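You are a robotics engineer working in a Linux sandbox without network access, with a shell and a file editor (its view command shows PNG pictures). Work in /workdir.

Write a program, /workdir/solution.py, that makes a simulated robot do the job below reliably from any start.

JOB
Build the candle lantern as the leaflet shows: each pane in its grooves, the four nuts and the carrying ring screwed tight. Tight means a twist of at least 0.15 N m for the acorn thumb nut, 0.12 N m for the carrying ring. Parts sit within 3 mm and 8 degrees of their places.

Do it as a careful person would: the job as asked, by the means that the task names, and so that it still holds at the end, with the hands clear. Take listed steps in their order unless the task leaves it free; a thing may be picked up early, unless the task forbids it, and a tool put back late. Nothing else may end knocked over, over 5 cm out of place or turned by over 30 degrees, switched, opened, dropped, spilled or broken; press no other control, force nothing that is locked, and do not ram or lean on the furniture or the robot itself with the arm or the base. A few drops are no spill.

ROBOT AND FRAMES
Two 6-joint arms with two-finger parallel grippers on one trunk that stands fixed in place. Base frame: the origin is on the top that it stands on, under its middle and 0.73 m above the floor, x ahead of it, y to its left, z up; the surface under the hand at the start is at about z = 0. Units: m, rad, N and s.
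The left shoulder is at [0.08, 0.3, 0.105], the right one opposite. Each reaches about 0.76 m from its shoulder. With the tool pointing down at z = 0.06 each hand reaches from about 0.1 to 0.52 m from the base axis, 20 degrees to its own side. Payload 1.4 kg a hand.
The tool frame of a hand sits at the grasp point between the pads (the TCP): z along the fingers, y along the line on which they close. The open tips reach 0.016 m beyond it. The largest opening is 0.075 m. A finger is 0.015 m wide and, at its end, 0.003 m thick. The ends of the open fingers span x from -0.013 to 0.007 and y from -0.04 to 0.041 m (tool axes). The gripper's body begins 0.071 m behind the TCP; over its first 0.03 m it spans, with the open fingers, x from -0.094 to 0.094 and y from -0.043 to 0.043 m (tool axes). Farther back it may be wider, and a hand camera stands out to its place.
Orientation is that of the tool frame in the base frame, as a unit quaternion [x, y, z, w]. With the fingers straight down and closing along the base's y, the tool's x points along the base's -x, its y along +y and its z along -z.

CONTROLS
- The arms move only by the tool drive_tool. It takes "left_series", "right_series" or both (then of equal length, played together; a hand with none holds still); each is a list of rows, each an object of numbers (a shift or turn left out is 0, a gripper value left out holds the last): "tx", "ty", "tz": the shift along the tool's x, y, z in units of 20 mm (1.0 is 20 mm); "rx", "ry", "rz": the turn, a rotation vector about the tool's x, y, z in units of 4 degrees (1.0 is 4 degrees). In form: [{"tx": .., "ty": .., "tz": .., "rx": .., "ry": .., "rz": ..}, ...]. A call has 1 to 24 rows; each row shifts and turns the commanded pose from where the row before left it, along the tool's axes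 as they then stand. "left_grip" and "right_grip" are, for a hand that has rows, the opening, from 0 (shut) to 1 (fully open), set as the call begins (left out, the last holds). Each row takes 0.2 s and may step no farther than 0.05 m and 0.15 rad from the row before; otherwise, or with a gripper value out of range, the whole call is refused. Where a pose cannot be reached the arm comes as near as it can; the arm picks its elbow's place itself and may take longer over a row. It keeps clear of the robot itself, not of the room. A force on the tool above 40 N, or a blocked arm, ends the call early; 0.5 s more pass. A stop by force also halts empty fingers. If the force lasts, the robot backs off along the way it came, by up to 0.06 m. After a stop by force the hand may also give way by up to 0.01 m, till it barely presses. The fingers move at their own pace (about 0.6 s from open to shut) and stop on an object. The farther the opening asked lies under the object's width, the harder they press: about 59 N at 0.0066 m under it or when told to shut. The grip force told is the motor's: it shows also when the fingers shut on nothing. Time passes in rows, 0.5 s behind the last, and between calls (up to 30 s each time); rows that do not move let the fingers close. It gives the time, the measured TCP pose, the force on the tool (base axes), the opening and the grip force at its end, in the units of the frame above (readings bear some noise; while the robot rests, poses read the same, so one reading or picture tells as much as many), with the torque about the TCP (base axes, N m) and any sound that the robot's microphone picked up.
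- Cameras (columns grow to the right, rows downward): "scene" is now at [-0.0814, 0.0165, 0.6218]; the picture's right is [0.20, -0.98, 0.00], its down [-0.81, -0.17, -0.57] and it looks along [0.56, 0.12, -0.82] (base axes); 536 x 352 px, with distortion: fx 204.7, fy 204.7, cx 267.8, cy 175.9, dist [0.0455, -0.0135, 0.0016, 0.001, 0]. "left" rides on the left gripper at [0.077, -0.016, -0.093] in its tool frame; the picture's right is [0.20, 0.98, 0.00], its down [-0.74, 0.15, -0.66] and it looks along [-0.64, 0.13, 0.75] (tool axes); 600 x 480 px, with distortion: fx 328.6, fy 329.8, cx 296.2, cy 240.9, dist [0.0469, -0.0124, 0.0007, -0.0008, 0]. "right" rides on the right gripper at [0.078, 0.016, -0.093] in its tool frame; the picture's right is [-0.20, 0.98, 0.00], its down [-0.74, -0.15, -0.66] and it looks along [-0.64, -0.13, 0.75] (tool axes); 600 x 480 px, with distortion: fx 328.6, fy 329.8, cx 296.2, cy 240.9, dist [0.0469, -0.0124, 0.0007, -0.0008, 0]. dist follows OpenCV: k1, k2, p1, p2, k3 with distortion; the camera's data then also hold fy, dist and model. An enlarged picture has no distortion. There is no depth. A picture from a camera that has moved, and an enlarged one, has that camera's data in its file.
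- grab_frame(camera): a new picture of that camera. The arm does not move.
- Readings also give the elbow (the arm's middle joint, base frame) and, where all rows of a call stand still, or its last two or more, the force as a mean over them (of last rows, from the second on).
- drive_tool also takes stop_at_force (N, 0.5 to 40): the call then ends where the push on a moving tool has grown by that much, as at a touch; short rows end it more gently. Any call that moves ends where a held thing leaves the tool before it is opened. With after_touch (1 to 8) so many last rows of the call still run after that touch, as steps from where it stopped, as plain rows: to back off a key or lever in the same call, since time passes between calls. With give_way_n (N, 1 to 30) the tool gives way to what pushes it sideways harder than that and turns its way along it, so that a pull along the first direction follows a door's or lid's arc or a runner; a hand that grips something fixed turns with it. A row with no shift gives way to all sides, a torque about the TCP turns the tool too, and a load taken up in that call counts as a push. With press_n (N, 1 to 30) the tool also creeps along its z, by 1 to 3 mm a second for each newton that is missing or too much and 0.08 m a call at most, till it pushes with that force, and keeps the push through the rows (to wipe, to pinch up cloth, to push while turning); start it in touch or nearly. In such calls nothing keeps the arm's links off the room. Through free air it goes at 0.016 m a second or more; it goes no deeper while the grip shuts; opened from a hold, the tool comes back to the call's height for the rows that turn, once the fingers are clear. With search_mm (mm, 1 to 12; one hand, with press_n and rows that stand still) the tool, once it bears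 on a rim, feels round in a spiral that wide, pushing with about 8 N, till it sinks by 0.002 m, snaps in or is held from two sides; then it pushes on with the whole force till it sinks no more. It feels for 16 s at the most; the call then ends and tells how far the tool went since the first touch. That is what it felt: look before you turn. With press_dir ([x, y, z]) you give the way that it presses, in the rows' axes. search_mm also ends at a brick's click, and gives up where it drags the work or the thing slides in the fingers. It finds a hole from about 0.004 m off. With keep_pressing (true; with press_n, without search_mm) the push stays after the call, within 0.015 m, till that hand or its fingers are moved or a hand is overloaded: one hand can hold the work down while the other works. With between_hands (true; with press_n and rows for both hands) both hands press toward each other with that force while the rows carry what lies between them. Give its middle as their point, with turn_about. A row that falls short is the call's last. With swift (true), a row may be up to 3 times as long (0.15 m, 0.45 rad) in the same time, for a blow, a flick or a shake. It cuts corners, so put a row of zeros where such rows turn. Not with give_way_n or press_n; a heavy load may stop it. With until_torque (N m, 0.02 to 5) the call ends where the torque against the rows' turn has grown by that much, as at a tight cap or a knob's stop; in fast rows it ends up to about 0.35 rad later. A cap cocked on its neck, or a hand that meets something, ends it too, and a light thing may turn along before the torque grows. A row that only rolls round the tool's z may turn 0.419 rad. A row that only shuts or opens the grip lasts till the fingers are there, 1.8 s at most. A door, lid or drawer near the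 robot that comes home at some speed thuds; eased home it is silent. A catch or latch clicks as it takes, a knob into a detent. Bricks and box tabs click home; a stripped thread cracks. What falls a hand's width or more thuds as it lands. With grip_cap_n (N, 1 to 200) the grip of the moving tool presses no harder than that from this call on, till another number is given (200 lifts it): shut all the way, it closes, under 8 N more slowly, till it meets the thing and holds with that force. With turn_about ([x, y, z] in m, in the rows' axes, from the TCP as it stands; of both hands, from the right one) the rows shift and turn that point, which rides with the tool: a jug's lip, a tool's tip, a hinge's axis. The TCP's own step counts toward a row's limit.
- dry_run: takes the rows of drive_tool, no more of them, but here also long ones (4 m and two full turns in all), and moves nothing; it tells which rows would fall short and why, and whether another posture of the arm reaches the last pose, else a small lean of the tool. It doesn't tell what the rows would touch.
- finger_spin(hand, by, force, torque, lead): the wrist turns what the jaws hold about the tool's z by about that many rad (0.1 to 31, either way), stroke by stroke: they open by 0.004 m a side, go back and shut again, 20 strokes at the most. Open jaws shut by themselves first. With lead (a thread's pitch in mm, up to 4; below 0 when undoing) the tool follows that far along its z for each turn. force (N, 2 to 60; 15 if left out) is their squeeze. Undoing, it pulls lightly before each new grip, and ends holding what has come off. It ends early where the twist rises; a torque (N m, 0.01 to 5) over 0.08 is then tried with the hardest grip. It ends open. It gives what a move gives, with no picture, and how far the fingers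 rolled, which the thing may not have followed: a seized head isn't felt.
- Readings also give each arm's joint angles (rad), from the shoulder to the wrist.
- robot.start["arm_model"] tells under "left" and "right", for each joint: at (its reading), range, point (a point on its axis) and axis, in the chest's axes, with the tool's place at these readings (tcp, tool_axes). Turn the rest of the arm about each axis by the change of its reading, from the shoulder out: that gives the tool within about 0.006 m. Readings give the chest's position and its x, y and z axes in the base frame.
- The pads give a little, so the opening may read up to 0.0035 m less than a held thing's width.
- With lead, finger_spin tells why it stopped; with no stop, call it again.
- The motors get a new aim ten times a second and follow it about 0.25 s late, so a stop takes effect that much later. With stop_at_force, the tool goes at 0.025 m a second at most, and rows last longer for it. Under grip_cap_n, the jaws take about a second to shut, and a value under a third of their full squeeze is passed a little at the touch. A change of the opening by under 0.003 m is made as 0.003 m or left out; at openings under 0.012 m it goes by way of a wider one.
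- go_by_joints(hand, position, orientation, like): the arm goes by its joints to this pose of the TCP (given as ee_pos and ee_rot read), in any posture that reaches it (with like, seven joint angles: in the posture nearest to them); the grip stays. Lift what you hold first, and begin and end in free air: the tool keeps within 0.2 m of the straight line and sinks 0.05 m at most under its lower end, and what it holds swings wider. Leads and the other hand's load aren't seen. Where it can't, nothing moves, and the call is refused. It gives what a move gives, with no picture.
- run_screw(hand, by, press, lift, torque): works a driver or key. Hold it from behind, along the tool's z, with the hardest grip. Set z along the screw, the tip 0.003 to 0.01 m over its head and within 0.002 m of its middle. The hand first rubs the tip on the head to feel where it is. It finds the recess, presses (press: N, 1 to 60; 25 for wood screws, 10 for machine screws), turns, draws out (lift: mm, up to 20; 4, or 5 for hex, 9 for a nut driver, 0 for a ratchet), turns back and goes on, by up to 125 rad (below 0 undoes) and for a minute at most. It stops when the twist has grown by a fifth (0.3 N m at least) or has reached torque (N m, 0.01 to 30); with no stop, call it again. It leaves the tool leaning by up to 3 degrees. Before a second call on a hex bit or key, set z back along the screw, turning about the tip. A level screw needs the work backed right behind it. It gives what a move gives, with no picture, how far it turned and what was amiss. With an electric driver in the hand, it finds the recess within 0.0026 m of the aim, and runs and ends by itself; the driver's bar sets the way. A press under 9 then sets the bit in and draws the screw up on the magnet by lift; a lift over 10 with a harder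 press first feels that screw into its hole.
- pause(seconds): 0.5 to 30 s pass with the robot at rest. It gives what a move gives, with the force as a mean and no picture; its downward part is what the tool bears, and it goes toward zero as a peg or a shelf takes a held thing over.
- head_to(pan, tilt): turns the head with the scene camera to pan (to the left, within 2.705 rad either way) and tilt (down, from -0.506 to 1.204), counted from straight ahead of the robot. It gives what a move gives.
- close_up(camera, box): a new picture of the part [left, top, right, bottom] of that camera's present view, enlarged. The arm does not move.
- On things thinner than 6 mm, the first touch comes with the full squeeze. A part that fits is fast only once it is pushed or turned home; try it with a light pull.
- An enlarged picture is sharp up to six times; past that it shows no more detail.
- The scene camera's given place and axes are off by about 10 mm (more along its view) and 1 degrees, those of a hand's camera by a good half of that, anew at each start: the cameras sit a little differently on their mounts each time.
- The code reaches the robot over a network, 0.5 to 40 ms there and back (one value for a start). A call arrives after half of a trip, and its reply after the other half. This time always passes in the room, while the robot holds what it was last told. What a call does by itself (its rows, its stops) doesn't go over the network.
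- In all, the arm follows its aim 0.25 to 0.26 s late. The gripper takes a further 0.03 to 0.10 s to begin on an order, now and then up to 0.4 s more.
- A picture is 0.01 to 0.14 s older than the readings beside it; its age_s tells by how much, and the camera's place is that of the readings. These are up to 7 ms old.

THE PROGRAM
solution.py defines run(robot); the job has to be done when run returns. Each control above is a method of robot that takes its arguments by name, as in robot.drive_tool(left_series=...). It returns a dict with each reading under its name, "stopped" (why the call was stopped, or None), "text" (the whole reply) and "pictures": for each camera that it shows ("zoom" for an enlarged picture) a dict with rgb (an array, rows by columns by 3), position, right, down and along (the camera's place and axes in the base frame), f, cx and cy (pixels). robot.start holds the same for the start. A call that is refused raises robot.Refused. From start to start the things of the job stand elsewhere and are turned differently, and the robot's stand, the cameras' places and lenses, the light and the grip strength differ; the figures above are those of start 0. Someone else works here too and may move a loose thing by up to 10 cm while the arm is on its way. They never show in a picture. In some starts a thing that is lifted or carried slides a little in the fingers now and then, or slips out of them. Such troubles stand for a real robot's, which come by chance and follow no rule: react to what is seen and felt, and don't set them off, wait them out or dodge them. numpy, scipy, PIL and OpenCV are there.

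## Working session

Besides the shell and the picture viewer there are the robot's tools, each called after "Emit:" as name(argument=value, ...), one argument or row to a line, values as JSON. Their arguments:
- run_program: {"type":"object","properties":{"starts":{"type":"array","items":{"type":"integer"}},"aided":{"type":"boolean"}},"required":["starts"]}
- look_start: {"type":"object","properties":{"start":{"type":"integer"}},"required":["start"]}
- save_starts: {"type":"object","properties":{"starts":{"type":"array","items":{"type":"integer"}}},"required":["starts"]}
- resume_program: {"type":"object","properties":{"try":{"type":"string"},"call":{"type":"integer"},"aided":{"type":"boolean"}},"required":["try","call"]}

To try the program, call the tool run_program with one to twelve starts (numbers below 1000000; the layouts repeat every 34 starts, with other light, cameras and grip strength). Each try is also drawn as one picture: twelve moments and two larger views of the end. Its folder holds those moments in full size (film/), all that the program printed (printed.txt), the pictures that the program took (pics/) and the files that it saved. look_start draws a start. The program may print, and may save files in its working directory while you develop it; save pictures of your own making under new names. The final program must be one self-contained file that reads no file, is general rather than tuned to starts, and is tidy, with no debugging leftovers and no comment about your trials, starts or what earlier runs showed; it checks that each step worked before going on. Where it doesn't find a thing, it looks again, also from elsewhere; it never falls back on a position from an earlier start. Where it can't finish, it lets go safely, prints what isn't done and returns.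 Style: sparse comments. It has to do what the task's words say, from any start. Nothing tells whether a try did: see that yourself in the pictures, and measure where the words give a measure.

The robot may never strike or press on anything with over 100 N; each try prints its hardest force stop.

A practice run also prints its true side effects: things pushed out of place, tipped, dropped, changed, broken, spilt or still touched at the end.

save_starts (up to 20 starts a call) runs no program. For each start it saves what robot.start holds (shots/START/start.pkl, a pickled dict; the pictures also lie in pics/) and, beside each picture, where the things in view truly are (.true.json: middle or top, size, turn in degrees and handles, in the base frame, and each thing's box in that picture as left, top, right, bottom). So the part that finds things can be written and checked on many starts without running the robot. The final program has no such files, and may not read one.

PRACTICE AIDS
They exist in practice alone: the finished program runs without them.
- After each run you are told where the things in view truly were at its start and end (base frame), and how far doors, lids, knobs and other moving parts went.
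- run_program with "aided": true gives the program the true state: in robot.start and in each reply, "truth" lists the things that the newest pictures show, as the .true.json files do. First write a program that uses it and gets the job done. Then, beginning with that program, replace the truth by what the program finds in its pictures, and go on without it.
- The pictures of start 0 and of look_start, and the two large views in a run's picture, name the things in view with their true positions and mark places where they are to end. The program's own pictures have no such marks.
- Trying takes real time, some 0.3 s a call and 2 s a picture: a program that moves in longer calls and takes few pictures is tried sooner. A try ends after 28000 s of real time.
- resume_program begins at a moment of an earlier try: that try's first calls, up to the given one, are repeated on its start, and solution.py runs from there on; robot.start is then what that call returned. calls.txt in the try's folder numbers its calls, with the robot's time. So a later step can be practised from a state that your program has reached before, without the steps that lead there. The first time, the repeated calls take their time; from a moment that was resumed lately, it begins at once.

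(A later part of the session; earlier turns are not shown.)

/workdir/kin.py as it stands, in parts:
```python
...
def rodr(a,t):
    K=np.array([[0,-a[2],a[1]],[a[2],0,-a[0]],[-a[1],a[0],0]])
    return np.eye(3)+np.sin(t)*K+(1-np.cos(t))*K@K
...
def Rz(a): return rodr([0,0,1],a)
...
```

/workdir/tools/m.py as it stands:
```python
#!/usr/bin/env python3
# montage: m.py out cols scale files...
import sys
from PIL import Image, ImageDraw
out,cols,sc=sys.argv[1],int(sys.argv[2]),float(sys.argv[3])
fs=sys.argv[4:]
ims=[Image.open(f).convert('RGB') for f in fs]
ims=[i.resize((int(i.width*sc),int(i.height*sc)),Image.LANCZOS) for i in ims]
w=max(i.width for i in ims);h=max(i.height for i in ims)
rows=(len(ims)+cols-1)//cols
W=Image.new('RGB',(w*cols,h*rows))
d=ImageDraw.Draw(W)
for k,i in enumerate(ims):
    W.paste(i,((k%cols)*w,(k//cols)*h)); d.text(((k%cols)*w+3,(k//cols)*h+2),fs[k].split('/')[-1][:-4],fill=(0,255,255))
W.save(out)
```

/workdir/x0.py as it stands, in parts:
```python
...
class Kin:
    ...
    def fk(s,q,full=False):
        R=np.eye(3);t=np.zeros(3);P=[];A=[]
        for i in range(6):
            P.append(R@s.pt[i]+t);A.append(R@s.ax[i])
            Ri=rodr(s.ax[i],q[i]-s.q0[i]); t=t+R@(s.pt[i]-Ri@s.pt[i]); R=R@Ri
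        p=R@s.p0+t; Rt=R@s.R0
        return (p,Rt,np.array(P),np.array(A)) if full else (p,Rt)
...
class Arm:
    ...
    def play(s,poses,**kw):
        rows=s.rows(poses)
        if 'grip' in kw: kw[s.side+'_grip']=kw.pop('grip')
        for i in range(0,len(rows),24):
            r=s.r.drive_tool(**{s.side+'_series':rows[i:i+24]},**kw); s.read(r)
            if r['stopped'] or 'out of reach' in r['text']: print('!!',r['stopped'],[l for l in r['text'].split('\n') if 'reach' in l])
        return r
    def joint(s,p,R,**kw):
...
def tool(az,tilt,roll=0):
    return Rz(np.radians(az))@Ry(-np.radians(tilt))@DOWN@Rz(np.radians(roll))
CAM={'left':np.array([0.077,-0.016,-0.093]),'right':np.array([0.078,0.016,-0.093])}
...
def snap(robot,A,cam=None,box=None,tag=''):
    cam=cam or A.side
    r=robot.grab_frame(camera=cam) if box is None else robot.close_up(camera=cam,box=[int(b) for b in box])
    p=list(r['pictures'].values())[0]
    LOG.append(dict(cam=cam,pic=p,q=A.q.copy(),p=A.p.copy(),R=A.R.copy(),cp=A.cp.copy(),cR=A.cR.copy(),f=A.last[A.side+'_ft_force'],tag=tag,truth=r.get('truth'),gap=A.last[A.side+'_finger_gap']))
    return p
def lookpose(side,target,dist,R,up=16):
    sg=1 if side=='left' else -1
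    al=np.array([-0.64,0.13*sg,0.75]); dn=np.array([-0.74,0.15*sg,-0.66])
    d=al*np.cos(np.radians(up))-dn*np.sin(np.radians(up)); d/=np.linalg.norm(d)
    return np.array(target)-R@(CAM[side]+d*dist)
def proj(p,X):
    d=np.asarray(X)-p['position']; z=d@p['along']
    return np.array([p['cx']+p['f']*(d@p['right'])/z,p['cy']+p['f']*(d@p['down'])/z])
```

View /tmp/a.png

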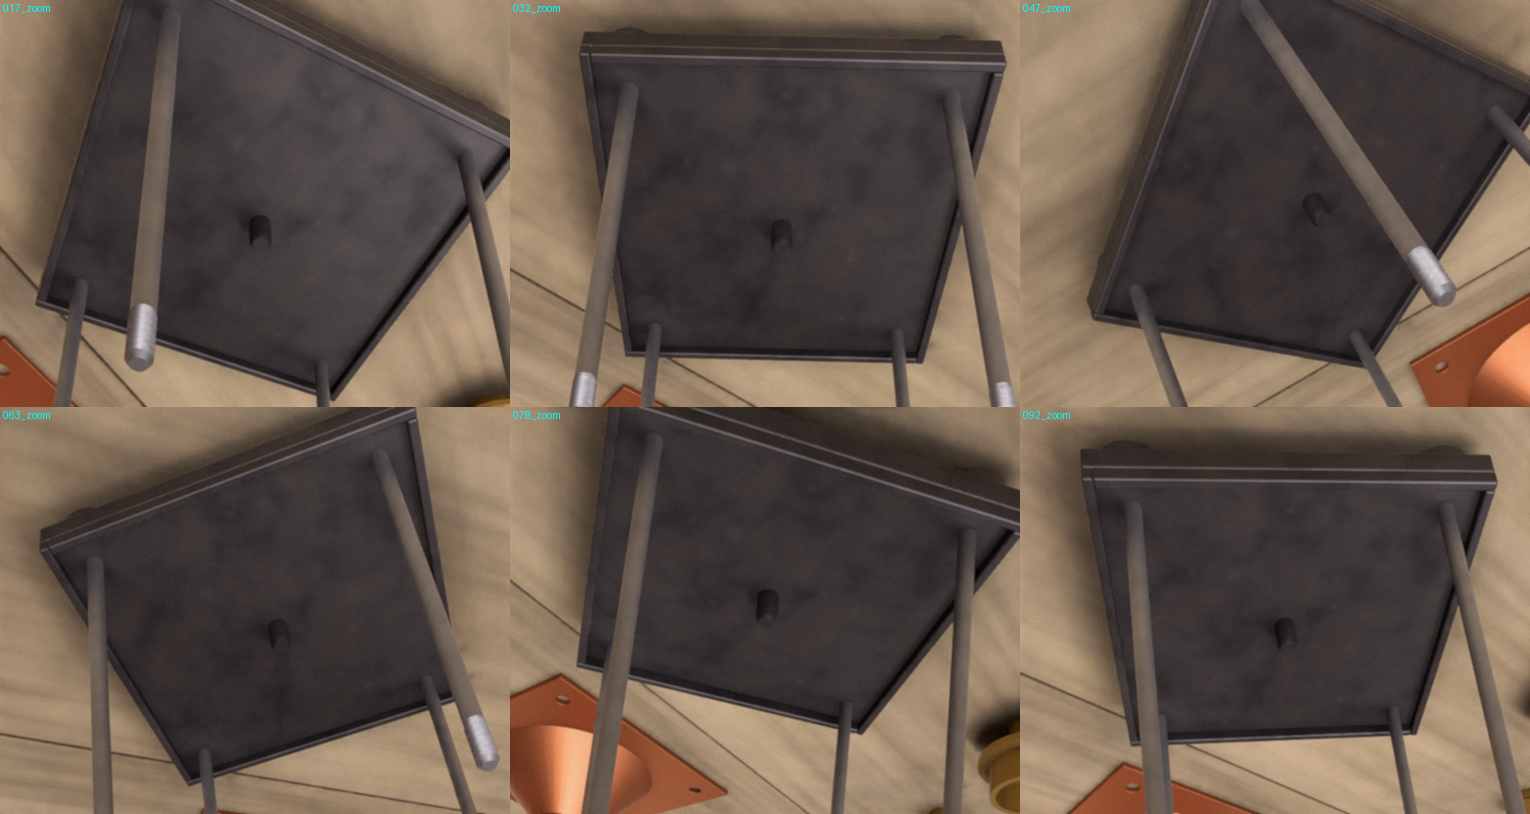

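```bash
cd /workdir; cat > v0.py <<'EOF'
import numpy as np, cv2, pickle
from scipy.spatial.transform import Rotation as Rot
from kin import *
def T_(R=np.eye(3),p=(0,0,0)):
    T=np.eye(4);T[:3,:3]=R;T[:3,3]=p;return T
def inv(T): return T_(T[:3,:3].T,-T[:3,:3].T@T[:3,3])
def ap(T,X): return X@T[:3,:3].T+T[:3,3]
def tw(x): return T_(Rot.from_rotvec(x[3:6]).as_matrix(),x[:3])
class View:
    def __init__(s,p):
        s.rgb=p['rgb']; s.h,s.w=s.rgb.shape[:2]
        s.T=T_(Rot.from_matrix(np.c_[p['right'],p['down'],p['along']]).as_matrix(),p['position'])
        s.f=np.array([p['f'],p.get('fy',p['f'])]); s.c=np.array([p['cx'],p['cy']]); s.d=np.array(p.get('dist',np.zeros(5)),float)
        a=cv2.GaussianBlur(s.rgb.astype(np.float32),(0,0),0.7)
        L=a.mean(2); s.F=np.dstack([L,1.5*(a[...,0]-a[...,2])*100/(L+30),1.5*(a[...,0]+a[...,2]-2*a[...,1])*50/(L+30)])
    def pix(s,X):
        x=X[...,:2]/np.maximum(X[...,2:],1e-3); r2=np.minimum((x**2).sum(-1,keepdims=True),3); k1,k2,p1,p2,k3=s.d
        xy=x[...,:1]*x[...,1:]
        x=x*(1+k1*r2+k2*r2**2)+np.concatenate([2*p1*xy+p2*(r2+2*x[...,:1]**2),p1*(r2+2*x[...,1:]**2)+2*p2*xy],-1)
        return x*s.f+s.c
    def at(s,u,F=None):
        return cv2.remap(s.F if F is None else F,u[...,0].astype(np.float32),u[...,1].astype(np.float32),cv2.INTER_LINEAR,borderMode=cv2.BORDER_REPLICATE)
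def seg(a,b,n,out,pol):
    a,b=np.array(a,float),np.array(b,float); t=(np.arange(n)+0.5)[:,None]/n
    return np.c_[a+(b-a)*t,np.tile((b-a)/np.linalg.norm(b-a),(n,1)),np.tile(out,(n,1)),np.full(n,pol)]
def box_sil(c,lo,hi,n,pol):
    E=[];lo=np.array(lo);hi=np.array(hi)
    for k in range(3):
        i,j=(k+1)%3,(k+2)%3
        for si in(0,1):
            for sj in (0,1):
                vi=c[i]>hi[i] if si else c[i]<lo[i]; vj=c[j]>hi[j] if sj else c[j]<lo[j]
                if vi!=vj:
                    a=lo.copy();a[i]=(lo,hi)[si][i];a[j]=(lo,hi)[sj][j];b=a.copy();b[k]=hi[k]
                    o=np.zeros(3);o[i]=2*si-1;o[j]=2*sj-1
                    E.append(seg(a,b,n[k],o,pol))
    return np.vstack(E)
def cyl_sil(c,xy,r,z0,z1,n,pol):
    d=c[:2]-xy;D=np.linalg.norm(d);a0=np.arctan2(d[1],d[0]);E=[]
    for sg in(-1,1):
        a=a0+sg*np.arccos(min(1,r/D));o=np.array([np.cos(a),np.sin(a),0]);b=np.r_[xy,0]+r*o
        E.append(seg(b+[0,0,z0],b+[0,0,z1],n,o,pol))
    return np.vstack(E)
def arc(xy,r,z,a0,a1,n,pol,oz=0):
    a=a0+(a1-a0)*(np.arange(n)+.5)/n;o=np.c_[np.cos(a),np.sin(a),0*a]
    return np.c_[np.r_[xy,z]+r*o,-o[:,1],o[:,0],0*a,o+[0,0,oz],np.full(n,pol)]
def image_edges(v,Tco,E):
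    X=ap(Tco,E[:,:3]);u=v.pix(X);R=Tco[:3,:3]
    t=v.pix(X+1e-4*E[:,3:6]@R.T)-u;t/=np.linalg.norm(t,axis=1,keepdims=True)+1e-12
    n=np.c_[-t[:,1],t[:,0]];o=v.pix(X+1e-4*E[:,6:9]@R.T)-u
    n*=np.where((n*o).sum(1)<0,-1,1)[:,None]
    ok=(X[:,2]>0.02)&(u[:,0]>3)&(u[:,1]>3)&(u[:,0]<v.w-4)&(u[:,1]<v.h-4)
    return u,n,t,ok
def profiles(v,u,n,t,pol,L):
    s=np.arange(-L-1,L+1.01,0.5)
    P=sum(v.at(u[:,None]+s[None,:,None]*n[:,None]+k*t[:,None]) for k in(-1.5,0,1.5))/3
    g=(P[:,4:]-P[:,:-4])/2
    m=np.linalg.norm(g,axis=2)
    m=np.where(pol[:,None]*g[...,0]<0,0,m)
    return s[2:-2],m
def match(v,u,n,t,pol,L):
    s,m=profiles(v,u,n,t,pol,L)
    pk=np.zeros_like(m);pk[:,1:-1]=np.where((m[:,1:-1]>=m[:,:-2])&(m[:,1:-1]>m[:,2:]),m[:,1:-1],0)
    k=np.argmax(np.sqrt(pk)*np.exp(-0.5*(s/(0.7*L))**2),1);i=np.arange(len(u));k=np.clip(k,1,len(s)-2)
    a,b,c=m[i,k-1],m[i,k],m[i,k+1]
    d=s[k]+0.25*np.clip((a-c)/np.minimum(a-2*b+c,-1e-6),-1,1)
    return d,np.clip(pk[i,k]/8,0,1)*(pk[i,k]>2)
def draw(v,Tco,E,sc=1):
    u,n,t,ok=image_edges(v,Tco,E);im=cv2.resize(v.rgb,None,fx=sc,fy=sc,interpolation=cv2.INTER_CUBIC)
    for p in u[ok]: cv2.circle(im,tuple(np.round((p+0.5)*sc-0.5).astype(int)),1,(0,255,0),-1)
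    return im
EOF
cat > a1.py <<'EOF'
from v0 import *
import sys
from scipy.optimize import least_squares
from PIL import Image
G0=np.array([0.005,0.017,0.052,0.003,0.146,0.157])
def base_edges(c,g):
    E=[box_sil(c,[-.066,-.066,g[0]],[.066,.066,g[1]],(16,16,2),1)]
    for sx in(-1,1):
        for sy in(-1,1):
            xy=np.array([sx,sy])*g[2];a=np.arctan2(*(c[:2]-xy)[::-1])
            E+=[cyl_sil(c,xy,g[3],0.03,g[4]-.003,8,0),cyl_sil(c,xy,g[3],g[4]+.001,g[5]-.002,3,0),arc(xy,g[3],g[4],a-.7,a+.7,3,0),arc(xy,g[3]*.7,g[5],a+np.pi-.7,a+np.pi+.7,3,0)]
    return np.vstack(E)
def fingermask(v):
    return None
def track(v,Tco,g,coarse=True):
    if coarse:
        E=base_edges(inv(Tco)[:3,3],g);u,n,t,ok=image_edges(v,Tco,E)
        F=cv2.GaussianBlur(v.F,(0,0),1.2);gx=cv2.Sobel(F,-1,1,0)/8;gy=cv2.Sobel(F,-1,0,1)/8
        best=(-1,)
        S=np.stack(np.meshgrid(np.arange(-50,51,2),np.arange(-50,51,2)),-1).reshape(-1,2)
        for rz in np.radians([-4,-2,0,2,4]):
          for sc in (0.96,1,1.04):
            m=u[ok].mean(0);R2=rodr([0,0,1],rz)[:2,:2];uu=(u[ok]-m)@R2.T*sc+m;nn=n[ok]@R2.T
            U=uu[None]+S[:,None]
            gg=v.at(U,gx)*nn[None,:,:1]+v.at(U,gy)*nn[None,:,1:]
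            mm=np.linalg.norm(gg,axis=2);mm=np.where(E[ok,9]*gg[...,0]<0,0,mm)
            sco=np.minimum(mm,8).sum(1);k=sco.argmax()
            if sco[k]>best[0]: best=(sco[k],U[k])
        r=least_squares(lambda x:np.r_[(v.pix(ap(tw(x)@Tco,E[ok,:3]))-best[1]).ravel(),x[:3]*300],np.zeros(6));Tco=tw(r.x)@Tco
    for L in (8,6,4,3,2,2):
        E=base_edges(inv(Tco)[:3,3],g);u,n,t,ok=image_edges(v,Tco,E);E,u,n,t=E[ok],u[ok],n[ok],t[ok]
        d,w=match(v,u,n,t,E[:,9],L);tg=u+d[:,None]*n
        r=least_squares(lambda x:w*((v.pix(ap(Tco@tw(x),E[:,:3]))-tg)*n).sum(1),np.zeros(6),loss='cauchy',f_scale=L/5,x_scale=[.001]*3+[.01]*3);Tco=Tco@tw(r.x)
    return Tco,np.mean((np.abs(r.fun)<0.7)&(w>0.3))
if __name__=='__main__':
    LOG,st=pickle.load(open(sys.argv[1]+'/log.pkl','rb'))
    b=[t for t in st['truth'] if t['name']=='lantern base'][0];Tb=T_(Rz(np.radians(b['yaw'])),b['centre'][:2]+[0])
    V=[View(l['pic']) for l in LOG];g=G0.copy();TT=[];Q=[]
    for i,v in enumerate(V):
        if LOG[i]['tag']=='zoom': T,q=track(v,TT[-1],g,False)
        else: T,q=track(v,inv(v.T)@Tb,g)
        TT.append(T);Q.append(q)
    for it in range(5):
        A=np.zeros((6,6));bb=np.zeros(6)
        for v,T,q in zip(V,TT,Q):
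            if q<0.45: continue
            c=inv(T)[:3,3];E=base_edges(c,g);u,n,t,ok=image_edges(v,T,E);d,w=match(v,u,n,t,E[:,9],2+v.f[0]/300);w=w*ok/(1+(d/0.7)**2)
            Jp=np.array([((v.pix(ap(T@tw(e*1e-6),E[:,:3]))-u)*n).sum(1)/1e-6 for e in np.eye(6)]).T
            Jg=np.array([((v.pix(ap(T,base_edges(c,g+e*1e-7)[:,:3]))-u)*n).sum(1)/1e-7 for e in np.eye(6)]).T
            sw=np.sqrt(w)[:,None];Jp*=sw;Jg*=sw;r=d*sw[:,0];P=np.eye(len(r))-Jp@np.linalg.pinv(Jp)
            A+=Jg.T@P@Jg;bb+=Jg.T@P@r
        g=g+np.linalg.solve(A,bb);print(np.round(g*1000,2),np.round(np.mean(Q),2))
        R=[track(v,T,g,False) for v,T in zip(V,TT)];TT=[r[0] for r in R];Q=[r[1] for r in R]
    print(np.round(Q,2))
    out=[dict({k:l[k] for k in l if k!='pic'},Tread=v.T,Ttrue=Tb@inv(T),Q=q) for l,v,T,q in zip(LOG,V,TT,Q)]
    pickle.dump((out,{k:st[k] for k in st if k!='pictures'}),open(sys.argv[1]+'/poses.pkl','wb'))
    ims=[draw(V[i],TT[i],base_edges(inv(TT[i])[:3,3],g)) for i in (0,6,13,50)]
    Image.fromarray(np.vstack([np.hstack(ims[:2]),np.hstack(ims[2:])])).save('/tmp/a.png')
EOF
(python3 a1.py runs/006_start1 > /tmp/o1 &  python3 a1.py runs/006_start6; wait; cat /tmp/o1)
```

```text
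[8.880795e+04 8.881963e+04 5.202000e+01 2.840000e+00 8.894791e+04
 8.895893e+04] 0.61
[7.542478e+04 7.543670e+04 5.203000e+01 2.830000e+00 7.556486e+04
 7.557592e+04] 0.65Traceback (most recent call last):
  File "/workdir/a1.py", line 53, in <module>
    R=[track(v,T,g,False) for v,T in zip(V,TT)];TT=[r[0] for r in R];Q=[r[1] for r in R]
       ~~~~~^^^^^^^^^^^^^
  File "/workdir/a1.py", line 32, in track
    d,w=match(v,u,n,t,E[:,9],L);tg=u+d[:,None]*n
        ~~~~~^^^^^^^^^^^^^^^^^^
  File "/workdir/v0.py", line 62, in match
    s,m=profiles(v,u,n,t,pol,L)
        ~~~~~~~~^^^^^^^^^^^^^^^
  File "/workdir/v0.py", line 56, in profiles
    P=sum(v.at(u[:,None]+s[None,:,None]*n[:,None]+k*t[:,None]) for k in(-1.5,0,1.5))/3
      ~~~^^^^^^^^^^^^^^^^^^^^^^^^^^^^^^^^^^^^^^^^^^^^^^^^^^^^^^^^^^^^^^^^^^^^^^^^^^^
  File "/workdir/v0.py", line 56, in <genexpr>
    P=sum(v.at(u[:,None]+s[None,:,None]*n[:,None]+k*t[:,None]) for k in(-1.5,0,1.5))/3
          ~~~~^^^^^^^^^^^^^^^^^^^^^^^^^^^^^^^^^^^^^^^^^^^^^^^^
  File "/workdir/v0.py", line 22, in at
    return cv2.remap(s.F if F is None else F,u[...,0].astype(np.float32),u[...,1].astype(np.float32),cv2.INTER_LINEAR,borderMode=cv2.BORDER_REPLICATE)
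           ~~~~~~~~~^^^^^^^^^^^^^^^^^^^^^^^^^^^^^^^^^^^^^^^^^^^^^^^^^^^^^^^^^^^^^^^^^^^^^^^^^^^^^^^^^^^^^^^^^^^^^^^^^^^^^^^^^^^^^^^^^^^^^^^^^^^^^^^^^^
cv2.error: OpenCV(4.12.0) /io/opencv/modules/imgproc/src/imgwarp.cpp:1703: error: (-215:Assertion failed) !_map1.empty() in function 'remap'

Traceback (most recent call last):
  File "/workdir/a1.py", line 53, in <module>
    R=[track(v,T,g,False) for v,T in zip(V,TT)];TT=[r[0] for r in R];Q=[r[1] for r in R]
       ~~~~~^^^^^^^^^^^^^
  File "/workdir/a1.py", line 32, in track
    d,w=match(v,u,n,t,E[:,9],L);tg=u+d[:,None]*n
        ~~~~~^^^^^^^^^^^^^^^^^^
  File "/workdir/v0.py", line 62, in match
    s,m=profiles(v,u,n,t,pol,L)
        ~~~~~~~~^^^^^^^^^^^^^^^
  File "/workdir/v0.py", line 56, in profiles
    P=sum(v.at(u[:,None]+s[None,:,None]*n[:,None]+k*t[:,None]) for k in(-1.5,0,1.5))/3
      ~~~^^^^^^^^^^^^^^^^^^^^^^^^^^^^^^^^^^^^^^^^^^^^^^^^^^^^^^^^^^^^^^^^^^^^^^^^^^^
  File "/workdir/v0.py", line 56, in <genexpr>
    P=sum(v.at(u[:,None]+s[None,:,None]*n[:,None]+k*t[:,None]) for k in(-1.5,0,1.5))/3
          ~~~~^^^^^^^^^^^^^^^^^^^^^^^^^^^^^^^^^^^^^^^^^^^^^^^^
  File "/workdir/v0.py", line 22, in at
    return cv2.remap(s.F if F is None else F,u[...,0].astype(np.float32),u[...,1].astype(np.float32),cv2.INTER_LINEAR,borderMode=cv2.BORDER_REPLICATE)
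           ~~~~~~~~~^^^^^^^^^^^^^^^^^^^^^^^^^^^^^^^^^^^^^^^^^^^^^^^^^^^^^^^^^^^^^^^^^^^^^^^^^^^^^^^^^^^^^^^^^^^^^^^^^^^^^^^^^^^^^^^^^^^^^^^^^^^^^^^^^^
cv2.error: OpenCV(4.12.0) /io/opencv/modules/imgproc/src/imgwarp.cpp:1703: error: (-215:Assertion failed) !_map1.empty() in function 'remap'
```

View /tmp/a.png

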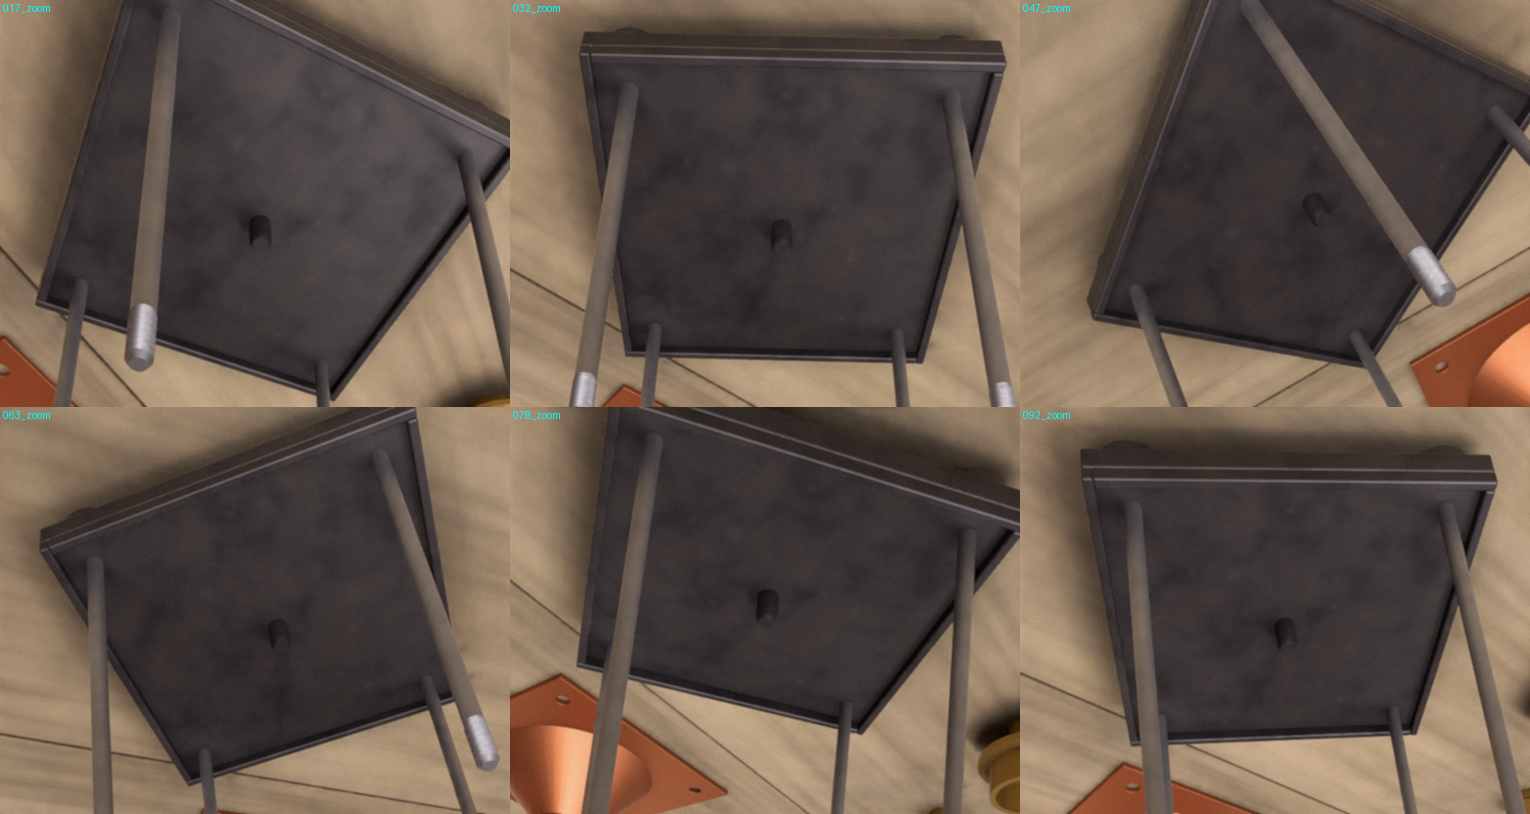

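```bash
cd /workdir; rm /tmp/a.png; sed -i 's/g=g+np.linalg.solve(A,bb)/A[5,5]+=1e15;g=g+np.linalg.solve(A,bb)/' a1.py; export OMP_NUM_THREADS=1; (python3 a1.py runs/006_start1 > /tmp/o1 &  python3 a1.py runs/006_start6; wait; cat /tmp/o1)
cat > a2.py <<'EOF'
from v0 import *
import sys
from scipy.optimize import least_squares
np.set_printoptions(precision=2,suppress=True,linewidth=200)
for d in sys.argv[1:]:
  out,st=pickle.load(open(d+'/poses.pkl','rb'))
  for side in('right','left'):
    K=Kin(st,side);D=[o for o in out if o['cam']==side and o['tag']=='cal' and o['Q']>0.45]
    E=np.array([np.r_[1000*(o['Ttrue'][:3,3]-o['Tread'][:3,3]),np.degrees(Rot.from_matrix(o['Tread'][:3,:3].T@o['Ttrue'][:3,:3]).as_rotvec())] for o in D])
    print(d,side,len(D),'raw mean',E.mean(0),'sd',E.std(0))
    X=[inv(T_(o['R'],o['p']))@o['Tread'] for o in D];X0=X[0]
    print('  read mount sd',np.std([x[:3,3] for x in X],0)*1000,'fk vs read',np.std([K.fk(o['q'])[0]-o['p'] for o in D],0)*1000,np.mean([K.fk(o['q'])[0]-o['p'] for o in D],0)*1000)
    def res(x):
        r=[]
        for o in D:
            p0,R0=K.fk(o['q']);p,R=K.fk(o['q']+x[:6]);T=tw(np.r_[x[12:15],0,0,0])@T_(R,p)@inv(T_(R0,p0))@o['Tread']@tw(x[6:12])
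            e=inv(T)@o['Ttrue'];lev=np.array([0,0,0.2]);r.append(np.r_[1000*(ap(e,lev)-lev),3*np.degrees(Rot.from_matrix(e[:3,:3]).as_rotvec())])
        return np.r_[np.ravel(r),x[:6]*10,x[6:9]*100,x[9:12]*50,x[12:15]*1000]
    r=least_squares(res,np.zeros(15),loss='soft_l1');x=r.x
    print('  dq',np.degrees(x[:6]),'mount',x[6:9]*1000,np.degrees(x[9:12]),'base',x[12:]*1000);e=r.fun[:-15].reshape(-1,6)/[1,1,1,3,3,3];print('  resid sd',e.std(0),'mad',1.48*np.median(abs(e),0))
  for o in out:
    if o['cam']=='scene': print('scene',o['Q'],1000*(o['Ttrue'][:3,3]-o['Tread'][:3,3]),np.degrees(Rot.from_matrix(o['Tread'][:3,:3].T@o['Ttrue'][:3,:3]).as_rotvec()))
EOF
python3 a2.py runs/006_start1 runs/006_start6
```

```text
[  6.06  17.83  52.06   2.84 145.99 157.  ] 0.61
[  7.06  18.77  52.11   2.79 145.98 157.  ] 0.67
[  7.87  19.62  52.17   2.76 145.99 157.  ] 0.68
[  8.57  20.36  52.21   2.74 145.99 157.  ] 0.7
[  9.37  21.09  52.23   2.74 145.94 157.  ] 0.72
[0.73 0.73 0.73 0.76 0.68 0.7  0.62 0.78 0.75 0.73 0.75 0.72 0.68 0.54
 0.74 0.71 0.66 0.74 0.8  0.74 0.59 0.73 0.7  0.75 0.73 0.78 0.76 0.61
 0.8  0.79 0.77 0.84 0.67 0.8  0.84 0.68 0.76 0.83 0.8  0.83 0.76 0.83
 0.77 0.77 0.52 0.8  0.81 0.79 0.72 0.73 0.82 0.75 0.5  0.77 0.72 0.29
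 0.73 0.49 0.43 0.79 0.83 0.83 0.76 0.74 0.43 0.83 0.83 0.72 0.8  0.48
 0.95 0.85]
[  5.92  17.9   52.07   2.83 145.94 157.  ] 0.65
[  6.77  18.7   52.11   2.77 145.94 157.  ] 0.7
[  7.74  19.55  52.12   2.75 145.97 157.  ] 0.72
[  8.63  20.33  52.12   2.74 146.04 157.  ] 0.73
[  9.29  20.99  52.15   2.74 146.03 157.  ] 0.75
[0.69 0.83 0.8  0.74 0.76 0.72 0.47 0.78 0.79 0.69 0.72 0.84 0.61 0.48
 0.71 0.7  0.79 0.81 0.76 0.78 0.81 0.74 0.71 0.78 0.74 0.74 0.81 0.72
 0.78 0.82 0.83 0.73 0.77 0.77 0.81 0.79 0.8  0.81 0.85 0.79 0.79 0.85
 0.72 0.84 0.62 0.82 0.64 0.87 0.67 0.68 0.79 0.86 0.8  0.8  0.66 0.85
 0.71 0.73 0.81 0.74 0.82 0.72 0.67 0.8  0.81 0.72 0.73 0.78 0.79 0.62
 0.87 0.67]
runs/006_start1 right 36 raw mean [ 9.28  4.15 -3.69  1.04  1.63 -2.37] sd [2.45 5.44 3.75 0.59 0.5  0.6 ]
  read mount sd [0.36 0.55 0.24] fk vs read [0.19 0.22 0.21] [-0.07  0.07 -0.02]
  dq [-0.53  0.34  0.41  0.34 -0.56 -3.22] mount [-0.25  2.77  8.45] [ 0.31 -0.26 -0.42] base [-0.36  2.55  0.03]
  resid sd [0.7  1.65 0.58 0.47 0.24 0.19] mad [0.65 1.04 0.48 0.39 0.27 0.16]
runs/006_start1 left 24 raw mean [-3.57  3.99  2.09 -0.33 -1.61  2.65] sd [5.36 2.01 3.01 0.52 0.29 0.43]
  read mount sd [0.26 0.56 0.21] fk vs read [0.23 0.24 0.29] [-0.16  0.12 -0.03]
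  dq [ 0.6   0.2   0.62 -1.1   0.6  -2.42] mount [-1.02  1.68 -9.56] [-0.08  0.26  0.38] base [-1.46  0.04 -0.  ]
  resid sd [0.84 1.32 0.81 0.38 0.21 0.24] mad [1.09 1.04 0.83 0.31 0.17 0.25]
scene 0.8722222222222222 [ 5.03 14.2  13.92] [-1.47  0.82  0.73]
scene 0.6722222222222223 [-2.38 12.16  5.15] [-0.38  0.59  0.95]
runs/006_start6 right 36 raw mean [-1.74 -6.04  3.37  0.61 -0.19 -0.51] sd [1.65 2.26 2.97 0.57 0.59 0.87]
  read mount sd [0.24 0.73 0.19] fk vs read [0.21 0.16 0.21] [ 0.   -0.11 -0.14]
  dq [-0.58  0.48 -0.04  1.29 -0.53 -0.8 ] mount [ 0.9   0.24 -7.54] [-0.72 -0.33 -0.36] base [ 4.4  -0.44 -0.65]
  resid sd [0.51 1.34 0.67 0.42 0.18 0.16] mad [0.45 1.72 0.49 0.47 0.14 0.17]
runs/006_start6 left 22 raw mean [-13.04 -10.11   5.28  -2.03   1.32  -1.08] sd [4.19 7.5  9.07 1.92 1.43 2.01]
  read mount sd [0.43 0.57 0.19] fk vs read [0.23 0.18 0.3 ] [ 0.11  0.01 -0.08]
  dq [ 0.97  0.03  0.59 -3.31  2.4   2.37] mount [-4.06  9.51 -3.99] [ 0.34 -0.04 -0.06] base [-10.87  -0.67   0.26]
  resid sd [3.05 4.37 1.92 1.61 0.89 0.42] mad [0.95 1.84 1.21 0.59 0.22 0.18]
scene 0.95 [4.36 2.49 5.54] [-0.23 -1.06 -0.14]
scene 0.8465909090909091 [ 1.13  1.81 -0.29] [ 0.26 -1.22 -0.18]Traceback (most recent call last):
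  File "/workdir/a1.py", line 58, in <module>
    Image.fromarray(np.vstack([np.hstack(ims[:2]),np.hstack(ims[2:])])).save('/tmp/a.png')
                               ~~~~~~~~~^^^^^^^^^
    return _nx.concatenate(arrs, 1, dtype=dtype, casting=casting)
           ~~~~~~~~~~~~~~~^^^^^^^^^^^^^^^^^^^^^^^^^^^^^^^^^^^^^^^
ValueError: all the input array dimensions except for the concatenation axis must match exactly, but along dimension 0, the array at index 0 has size 480 and the array at index 1 has size 479
Traceback (most recent call last):
  File "/workdir/a1.py", line 58, in <module>
    Image.fromarray(np.vstack([np.hstack(ims[:2]),np.hstack(ims[2:])])).save('/tmp/a.png')
                               ~~~~~~~~~^^^^^^^^^
ValueError: all the input array dimensions except for the concatenation axis must match exactly, but along dimension 0, the array at index 0 has size 480 and the array at index 1 has size 479
```

```bash
cd /workdir; sed -i 's/G0=np.array(.*/G0=np.array([0.011,0.023,0.0522,0.00275,0.146,0.157])/; s/for it in range(5)/for it in range(8)/; s/for i in (0,6,13,50)/for i in (0,5,12,50)/; s/g=g+np.linalg.solve(A,bb)/g=g+np.linalg.solve(A,bb)*[1.8,1.8,1,1,1,1]/' a1.py; export OMP_NUM_THREADS=1; (python3 a1.py runs/006_start1 > /tmp/o1 &  python3 a1.py runs/006_start6 | head -8; wait; head -8 /tmp/o1); python3 a2.py runs/006_start1 runs/006_start6
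```

```text
[ 11.1   23.27  52.24   2.74 145.56 157.  ] 0.76
[ 11.21  23.52  52.28   2.74 145.25 157.  ] 0.78
[ 11.2   23.56  52.3    2.74 145.   157.  ] 0.79
[ 11.2   23.46  52.3    2.74 144.78 157.  ] 0.79
[ 11.19  23.26  52.28   2.74 144.54 157.  ] 0.79
[ 11.13  23.2   52.28   2.74 144.34 157.  ] 0.8
[ 10.94  23.08  52.28   2.74 144.17 157.  ] 0.8
[ 10.79  22.95  52.29   2.74 143.99 157.  ] 0.8
[ 11.52  23.44  52.2    2.75 145.62 157.  ] 0.77
[ 11.66  23.67  52.21   2.75 145.29 157.  ] 0.78
[ 11.47  23.55  52.22   2.75 144.98 157.  ] 0.79
[ 11.43  23.45  52.23   2.75 144.75 157.  ] 0.79
[ 11.27  23.3   52.23   2.75 144.57 157.  ] 0.8
[ 11.14  23.16  52.23   2.75 144.41 157.  ] 0.8
[ 10.99  23.06  52.23   2.75 144.25 157.  ] 0.8
[ 10.84  22.89  52.23   2.76 144.07 157.  ] 0.8
runs/006_start1 right 36 raw mean [ 8.09  2.77 -4.78  0.57  1.72 -2.34] sd [1.93 5.28 3.42 0.45 0.32 0.54]
  read mount sd [0.36 0.55 0.24] fk vs read [0.19 0.22 0.21] [-0.07  0.07 -0.02]
  dq [-0.72  0.56 -0.03  0.41 -0.49 -3.43] mount [-1.65  0.71  8.51] [-0.08 -0.13 -0.27] base [-3.48  2.01 -0.22]
  resid sd [0.6  0.73 0.47 0.25 0.16 0.12] mad [0.58 0.73 0.36 0.32 0.18 0.09]
runs/006_start1 left 23 raw mean [-5.94  5.28  0.26 -0.94 -1.75  2.64] sd [5.84 2.29 2.51 0.47 0.37 0.44]
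  read mount sd [0.25 0.55 0.21] fk vs read [0.23 0.24 0.3 ] [-0.17  0.11 -0.04]
  dq [ 0.47  0.2   0.09 -0.81  0.74 -2.67] mount [ 0.4  -1.49 -8.63] [-0.46  0.15  0.23] base [-4.2  -0.21 -0.3 ]
  resid sd [0.51 0.68 0.69 0.21 0.18 0.12] mad [0.61 0.85 0.44 0.26 0.12 0.16]
scene 0.8222222222222222 [-4.21 14.51  5.88] [-0.45  0.88  0.86]
scene 0.7666666666666667 [-4.54 12.74  2.74] [-0.28  0.66  0.89]
runs/006_start6 right 36 raw mean [-3.22 -6.91  2.76  0.19 -0.11 -0.46] sd [1.78 2.32 1.89 0.49 0.43 0.83]
  read mount sd [0.24 0.73 0.19] fk vs read [0.21 0.16 0.21] [ 0.   -0.11 -0.14]
  dq [-0.78  0.57 -0.34  1.35 -0.47 -1.01] mount [-0.24 -1.47 -7.38] [-1.01 -0.2  -0.22] base [ 2.34 -0.05 -0.37]
  resid sd [0.5  0.64 0.51 0.22 0.19 0.17] mad [0.4  0.52 0.37 0.21 0.19 0.19]
runs/006_start6 left 24 raw mean [-14.42 -10.69   7.2   -1.94   1.36  -0.98] sd [3.83 4.69 2.99 1.77 1.32 2.02]
  read mount sd [0.42 0.56 0.2 ] fk vs read [0.26 0.19 0.28] [ 0.08  0.02 -0.08]
  dq [ 0.43  0.69 -0.72 -2.75  2.53  1.8 ] mount [-1.69  7.1  -3.06] [ 0.13 -0.26 -0.36] base [-17.44  -0.32  -0.19]
  resid sd [1.88 0.78 0.93 0.23 0.54 0.25] mad [0.69 0.68 0.47 0.18 0.23 0.13]
scene 0.9222222222222223 [-1.74  4.25  0.79] [ 0.46 -0.99 -0.14]
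scene 0.8181818181818182 [-2.37  2.54 -1.37] [ 0.62 -1.21 -0.17]
```

```bash
cd /workdir
cat x0.py > solution.py; cat >> solution.py <<'EOF'
def run(robot):
    L=Arm(robot,'left'); R=Arm(robot,'right')
    for A in (R,L):
        A.joint([0.38,A.p[1],0.28],tool(0,40))
    def side(A,name,tg,az,tilt,dist,half,up=4,hi=0.26):
        Rt=tool(az,tilt); p=lookpose(A.side,tg,dist,Rt,up)
        print(name,p,p+Rt@CAM[A.side])
        if A.joint([p[0],p[1],hi],Rt) is None: return
        if A.joint(p,Rt) is not None:
            A.play([(A.cp,A.cR)]*2)
            pic=snap(robot,A,tag=name); u=proj(pic,tg); h=half*pic['f']/dist+22
            snap(robot,A,box=[u[0]-h*1.25,u[1]-h,u[0]+h*1.25,u[1]+h],tag=name+'z')
        A.joint([p[0],p[1],hi],Rt)
    side(L,'nut',[0.308,0.108,0.015],-62,42,0.16,0.016)
    side(L,'socket',[0.232,0.043,0.018],-80,38,0.17,0.025)
    side(L,'candle',[0.107,0.062,0.032],-95,25,0.17,0.036)
    side(L,'roof',[0.476,-0.038,0.037],-55,46,0.25,0.055)
    side(L,'base',[0.28,-0.115,0.03],-72,42,0.22,0.05)
    side(L,'tip',[0.2725,-0.0415,0.15],-72,50,0.16,0.008)
    side(L,'post',[0.2765,0.2,0.01],-25,10,0.13,0.02,12)
    L.joint([0.3,0.2,0.25],tool(0,30))
    for k,Rt in enumerate((tool(-60,75),tool(-60,75,-90),tool(-60,75,90))):
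        L.joint([0.36,0.0,0.3],Rt); pic=snap(robot,L,'scene',tag='g'); u=proj(pic,L.p-0.07*L.R[:,2])
        snap(robot,L,'scene',box=[u[0]-75,max(0,u[1]-50),u[0]+75,max(0,u[1]-50)+100],tag='gz')
    L.joint([0.3,0.35,0.25],tool(10,30))
    side(R,'ring',[0.145,-0.062,0.029],65,30,0.17,0.032)
    side(R,'rack',[0.3,-0.39,0.04],-25,15,0.24,0.08,16,0.24)
    pickle.dump((LOG,{k:v for k,v in robot.start.items()}),open('log.pkl','wb'))
EOF
python3 - <<'EOF'
import pickle,numpy as np
st=pickle.load(open('/workdir/shots/6/start.pkl','rb'));p=st['pictures']['scene']
d=p['along']+p['right']*(281-p['cx'])/p['f']+p['down']*(250-p['cy'])/p['f'];print(p['position']+d*(0.025-p['position'][2])/d[2])
EOF
```

```text
[ 0.12323294 -0.0803627   0.025     ]
```

Emit:
run_program(
  starts=[6],
  aided=true,
)

```text
start 6: the program ran to its end; ended at 63 s after 54 calls; force stops 0; side effects: none; picture: runs/007_start6/film.png
truly, at the start (base frame, m): lantern base middle [0.28, -0.115, 0.079], turned 129.0 degrees; candle socket middle [0.232, 0.043, 0.018], turned 79.0 degrees; wax candle middle [0.107, 0.062, 0.032], turned -61.0 degrees; grooved corner post middle [0.413, 0.135, 0.01], turned -69.0 degrees; amber pane middle [0.258, -0.397, 0.067], turned -82.0 degrees; grooved corner post middle [0.296, 0.203, 0.01], turned -98.0 degrees; amber pane middle [0.305, -0.39, 0.067], turned -82.0 degrees; grooved corner post middle [0.276, 0.27, 0.01], turned -91.0 degrees; amber pane middle [0.341, -0.384, 0.067], turned -82.0 degrees; grooved corner post middle [0.356, 0.331, 0.01], turned -80.0 degrees; amber pane middle [0.383, -0.378, 0.067], turned -82.0 degrees; lantern roof middle [0.476, -0.038, 0.037], turned -89.0 degrees; acorn thumb nut middle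 [0.25, -0.278, 0.015], turned -25.0 degrees; acorn thumb nut middle [0.472, -0.185, 0.015], turned 23.0 degrees; acorn thumb nut middle [0.308, 0.108, 0.015], turned -170.0 degrees; acorn thumb nut middle [0.515, -0.291, 0.015], turned 21.0 degrees
truly, at the end (base frame, m): lantern base middle [0.283, -0.112, 0.079], turned 125.0 degrees; candle socket middle [0.232, 0.043, 0.018], turned 79.0 degrees; wax candle middle [0.107, 0.062, 0.032], turned -61.0 degrees; grooved corner post middle [0.413, 0.135, 0.01], turned -69.0 degrees; amber pane middle [0.258, -0.397, 0.067], turned -82.0 degrees; grooved corner post middle [0.296, 0.203, 0.01], turned -98.0 degrees; amber pane middle [0.305, -0.39, 0.067], turned -82.0 degrees; grooved corner post middle [0.276, 0.27, 0.01], turned -91.0 degrees; amber pane middle [0.341, -0.384, 0.067], turned -82.0 degrees; grooved corner post middle [0.356, 0.331, 0.01], turned -80.0 degrees; amber pane middle [0.383, -0.378, 0.067], turned -82.0 degrees; lantern roof middle [0.476, -0.038, 0.037], turned -89.0 degrees; acorn thumb nut middle [0.25, -0.278, 0.015], turned -25.0 degrees; acorn thumb nut middle [0.472, -0.185, 0.015], turned 23.0 degrees; acorn thumb nut middle [0.308, 0.108, 0.015], turned -170.0 degrees; acorn thumb nut middle [0.515, -0.291, 0.015], turned 21.0 degrees
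nut [0.28820698 0.13845678 0.02918909] [0.21800083 0.23641447 0.0467785 ]
socket [0.21993323 0.08623247 0.03733845] [0.18369739 0.19959577 0.06321751]
candle [0.10605485 0.10140826 0.0608916 ] [0.09962348 0.21147683 0.11263662]
roof [0.39248252 0.05692805 0.0603555 ] [0.31032477 0.14636633 0.06956956]
base [ 0.24092159 -0.0282845   0.05610603] [0.1887922  0.08037616 0.07369544]
tip [ 0.25779503 -0.00652572  0.15901516] [0.20526841 0.10335751 0.15980899]
post [0.28837679 0.19828371 0.03309611] [0.19825318 0.22265499 0.11131232]
unreachable [np.float64(0.2883767862755234), np.float64(0.19828371173333675), 0.26] 0.06872420440172981
unreachable [0.36, 0.0, 0.3] 0.5228899773011513
ring [ 0.12384216 -0.09701813  0.05486725] [ 0.06114163 -0.19362062  0.09640762]
rack [ 0.25402224 -0.36397399  0.1549237 ] [ 0.17068592 -0.30745957  0.22456691]
unreachable [np.float64(0.2540222426134728), np.float64(-0.36397398613963877), 0.24] 0.010806907354937818
```

```bash
cd /workdir; d=$(ls -d runs/* | tail -1); echo $d; tools/m.py /tmp/a.png 3 0.85 $(ls $d/pics/*zoom.png)
```

```text
runs/007_start6
```

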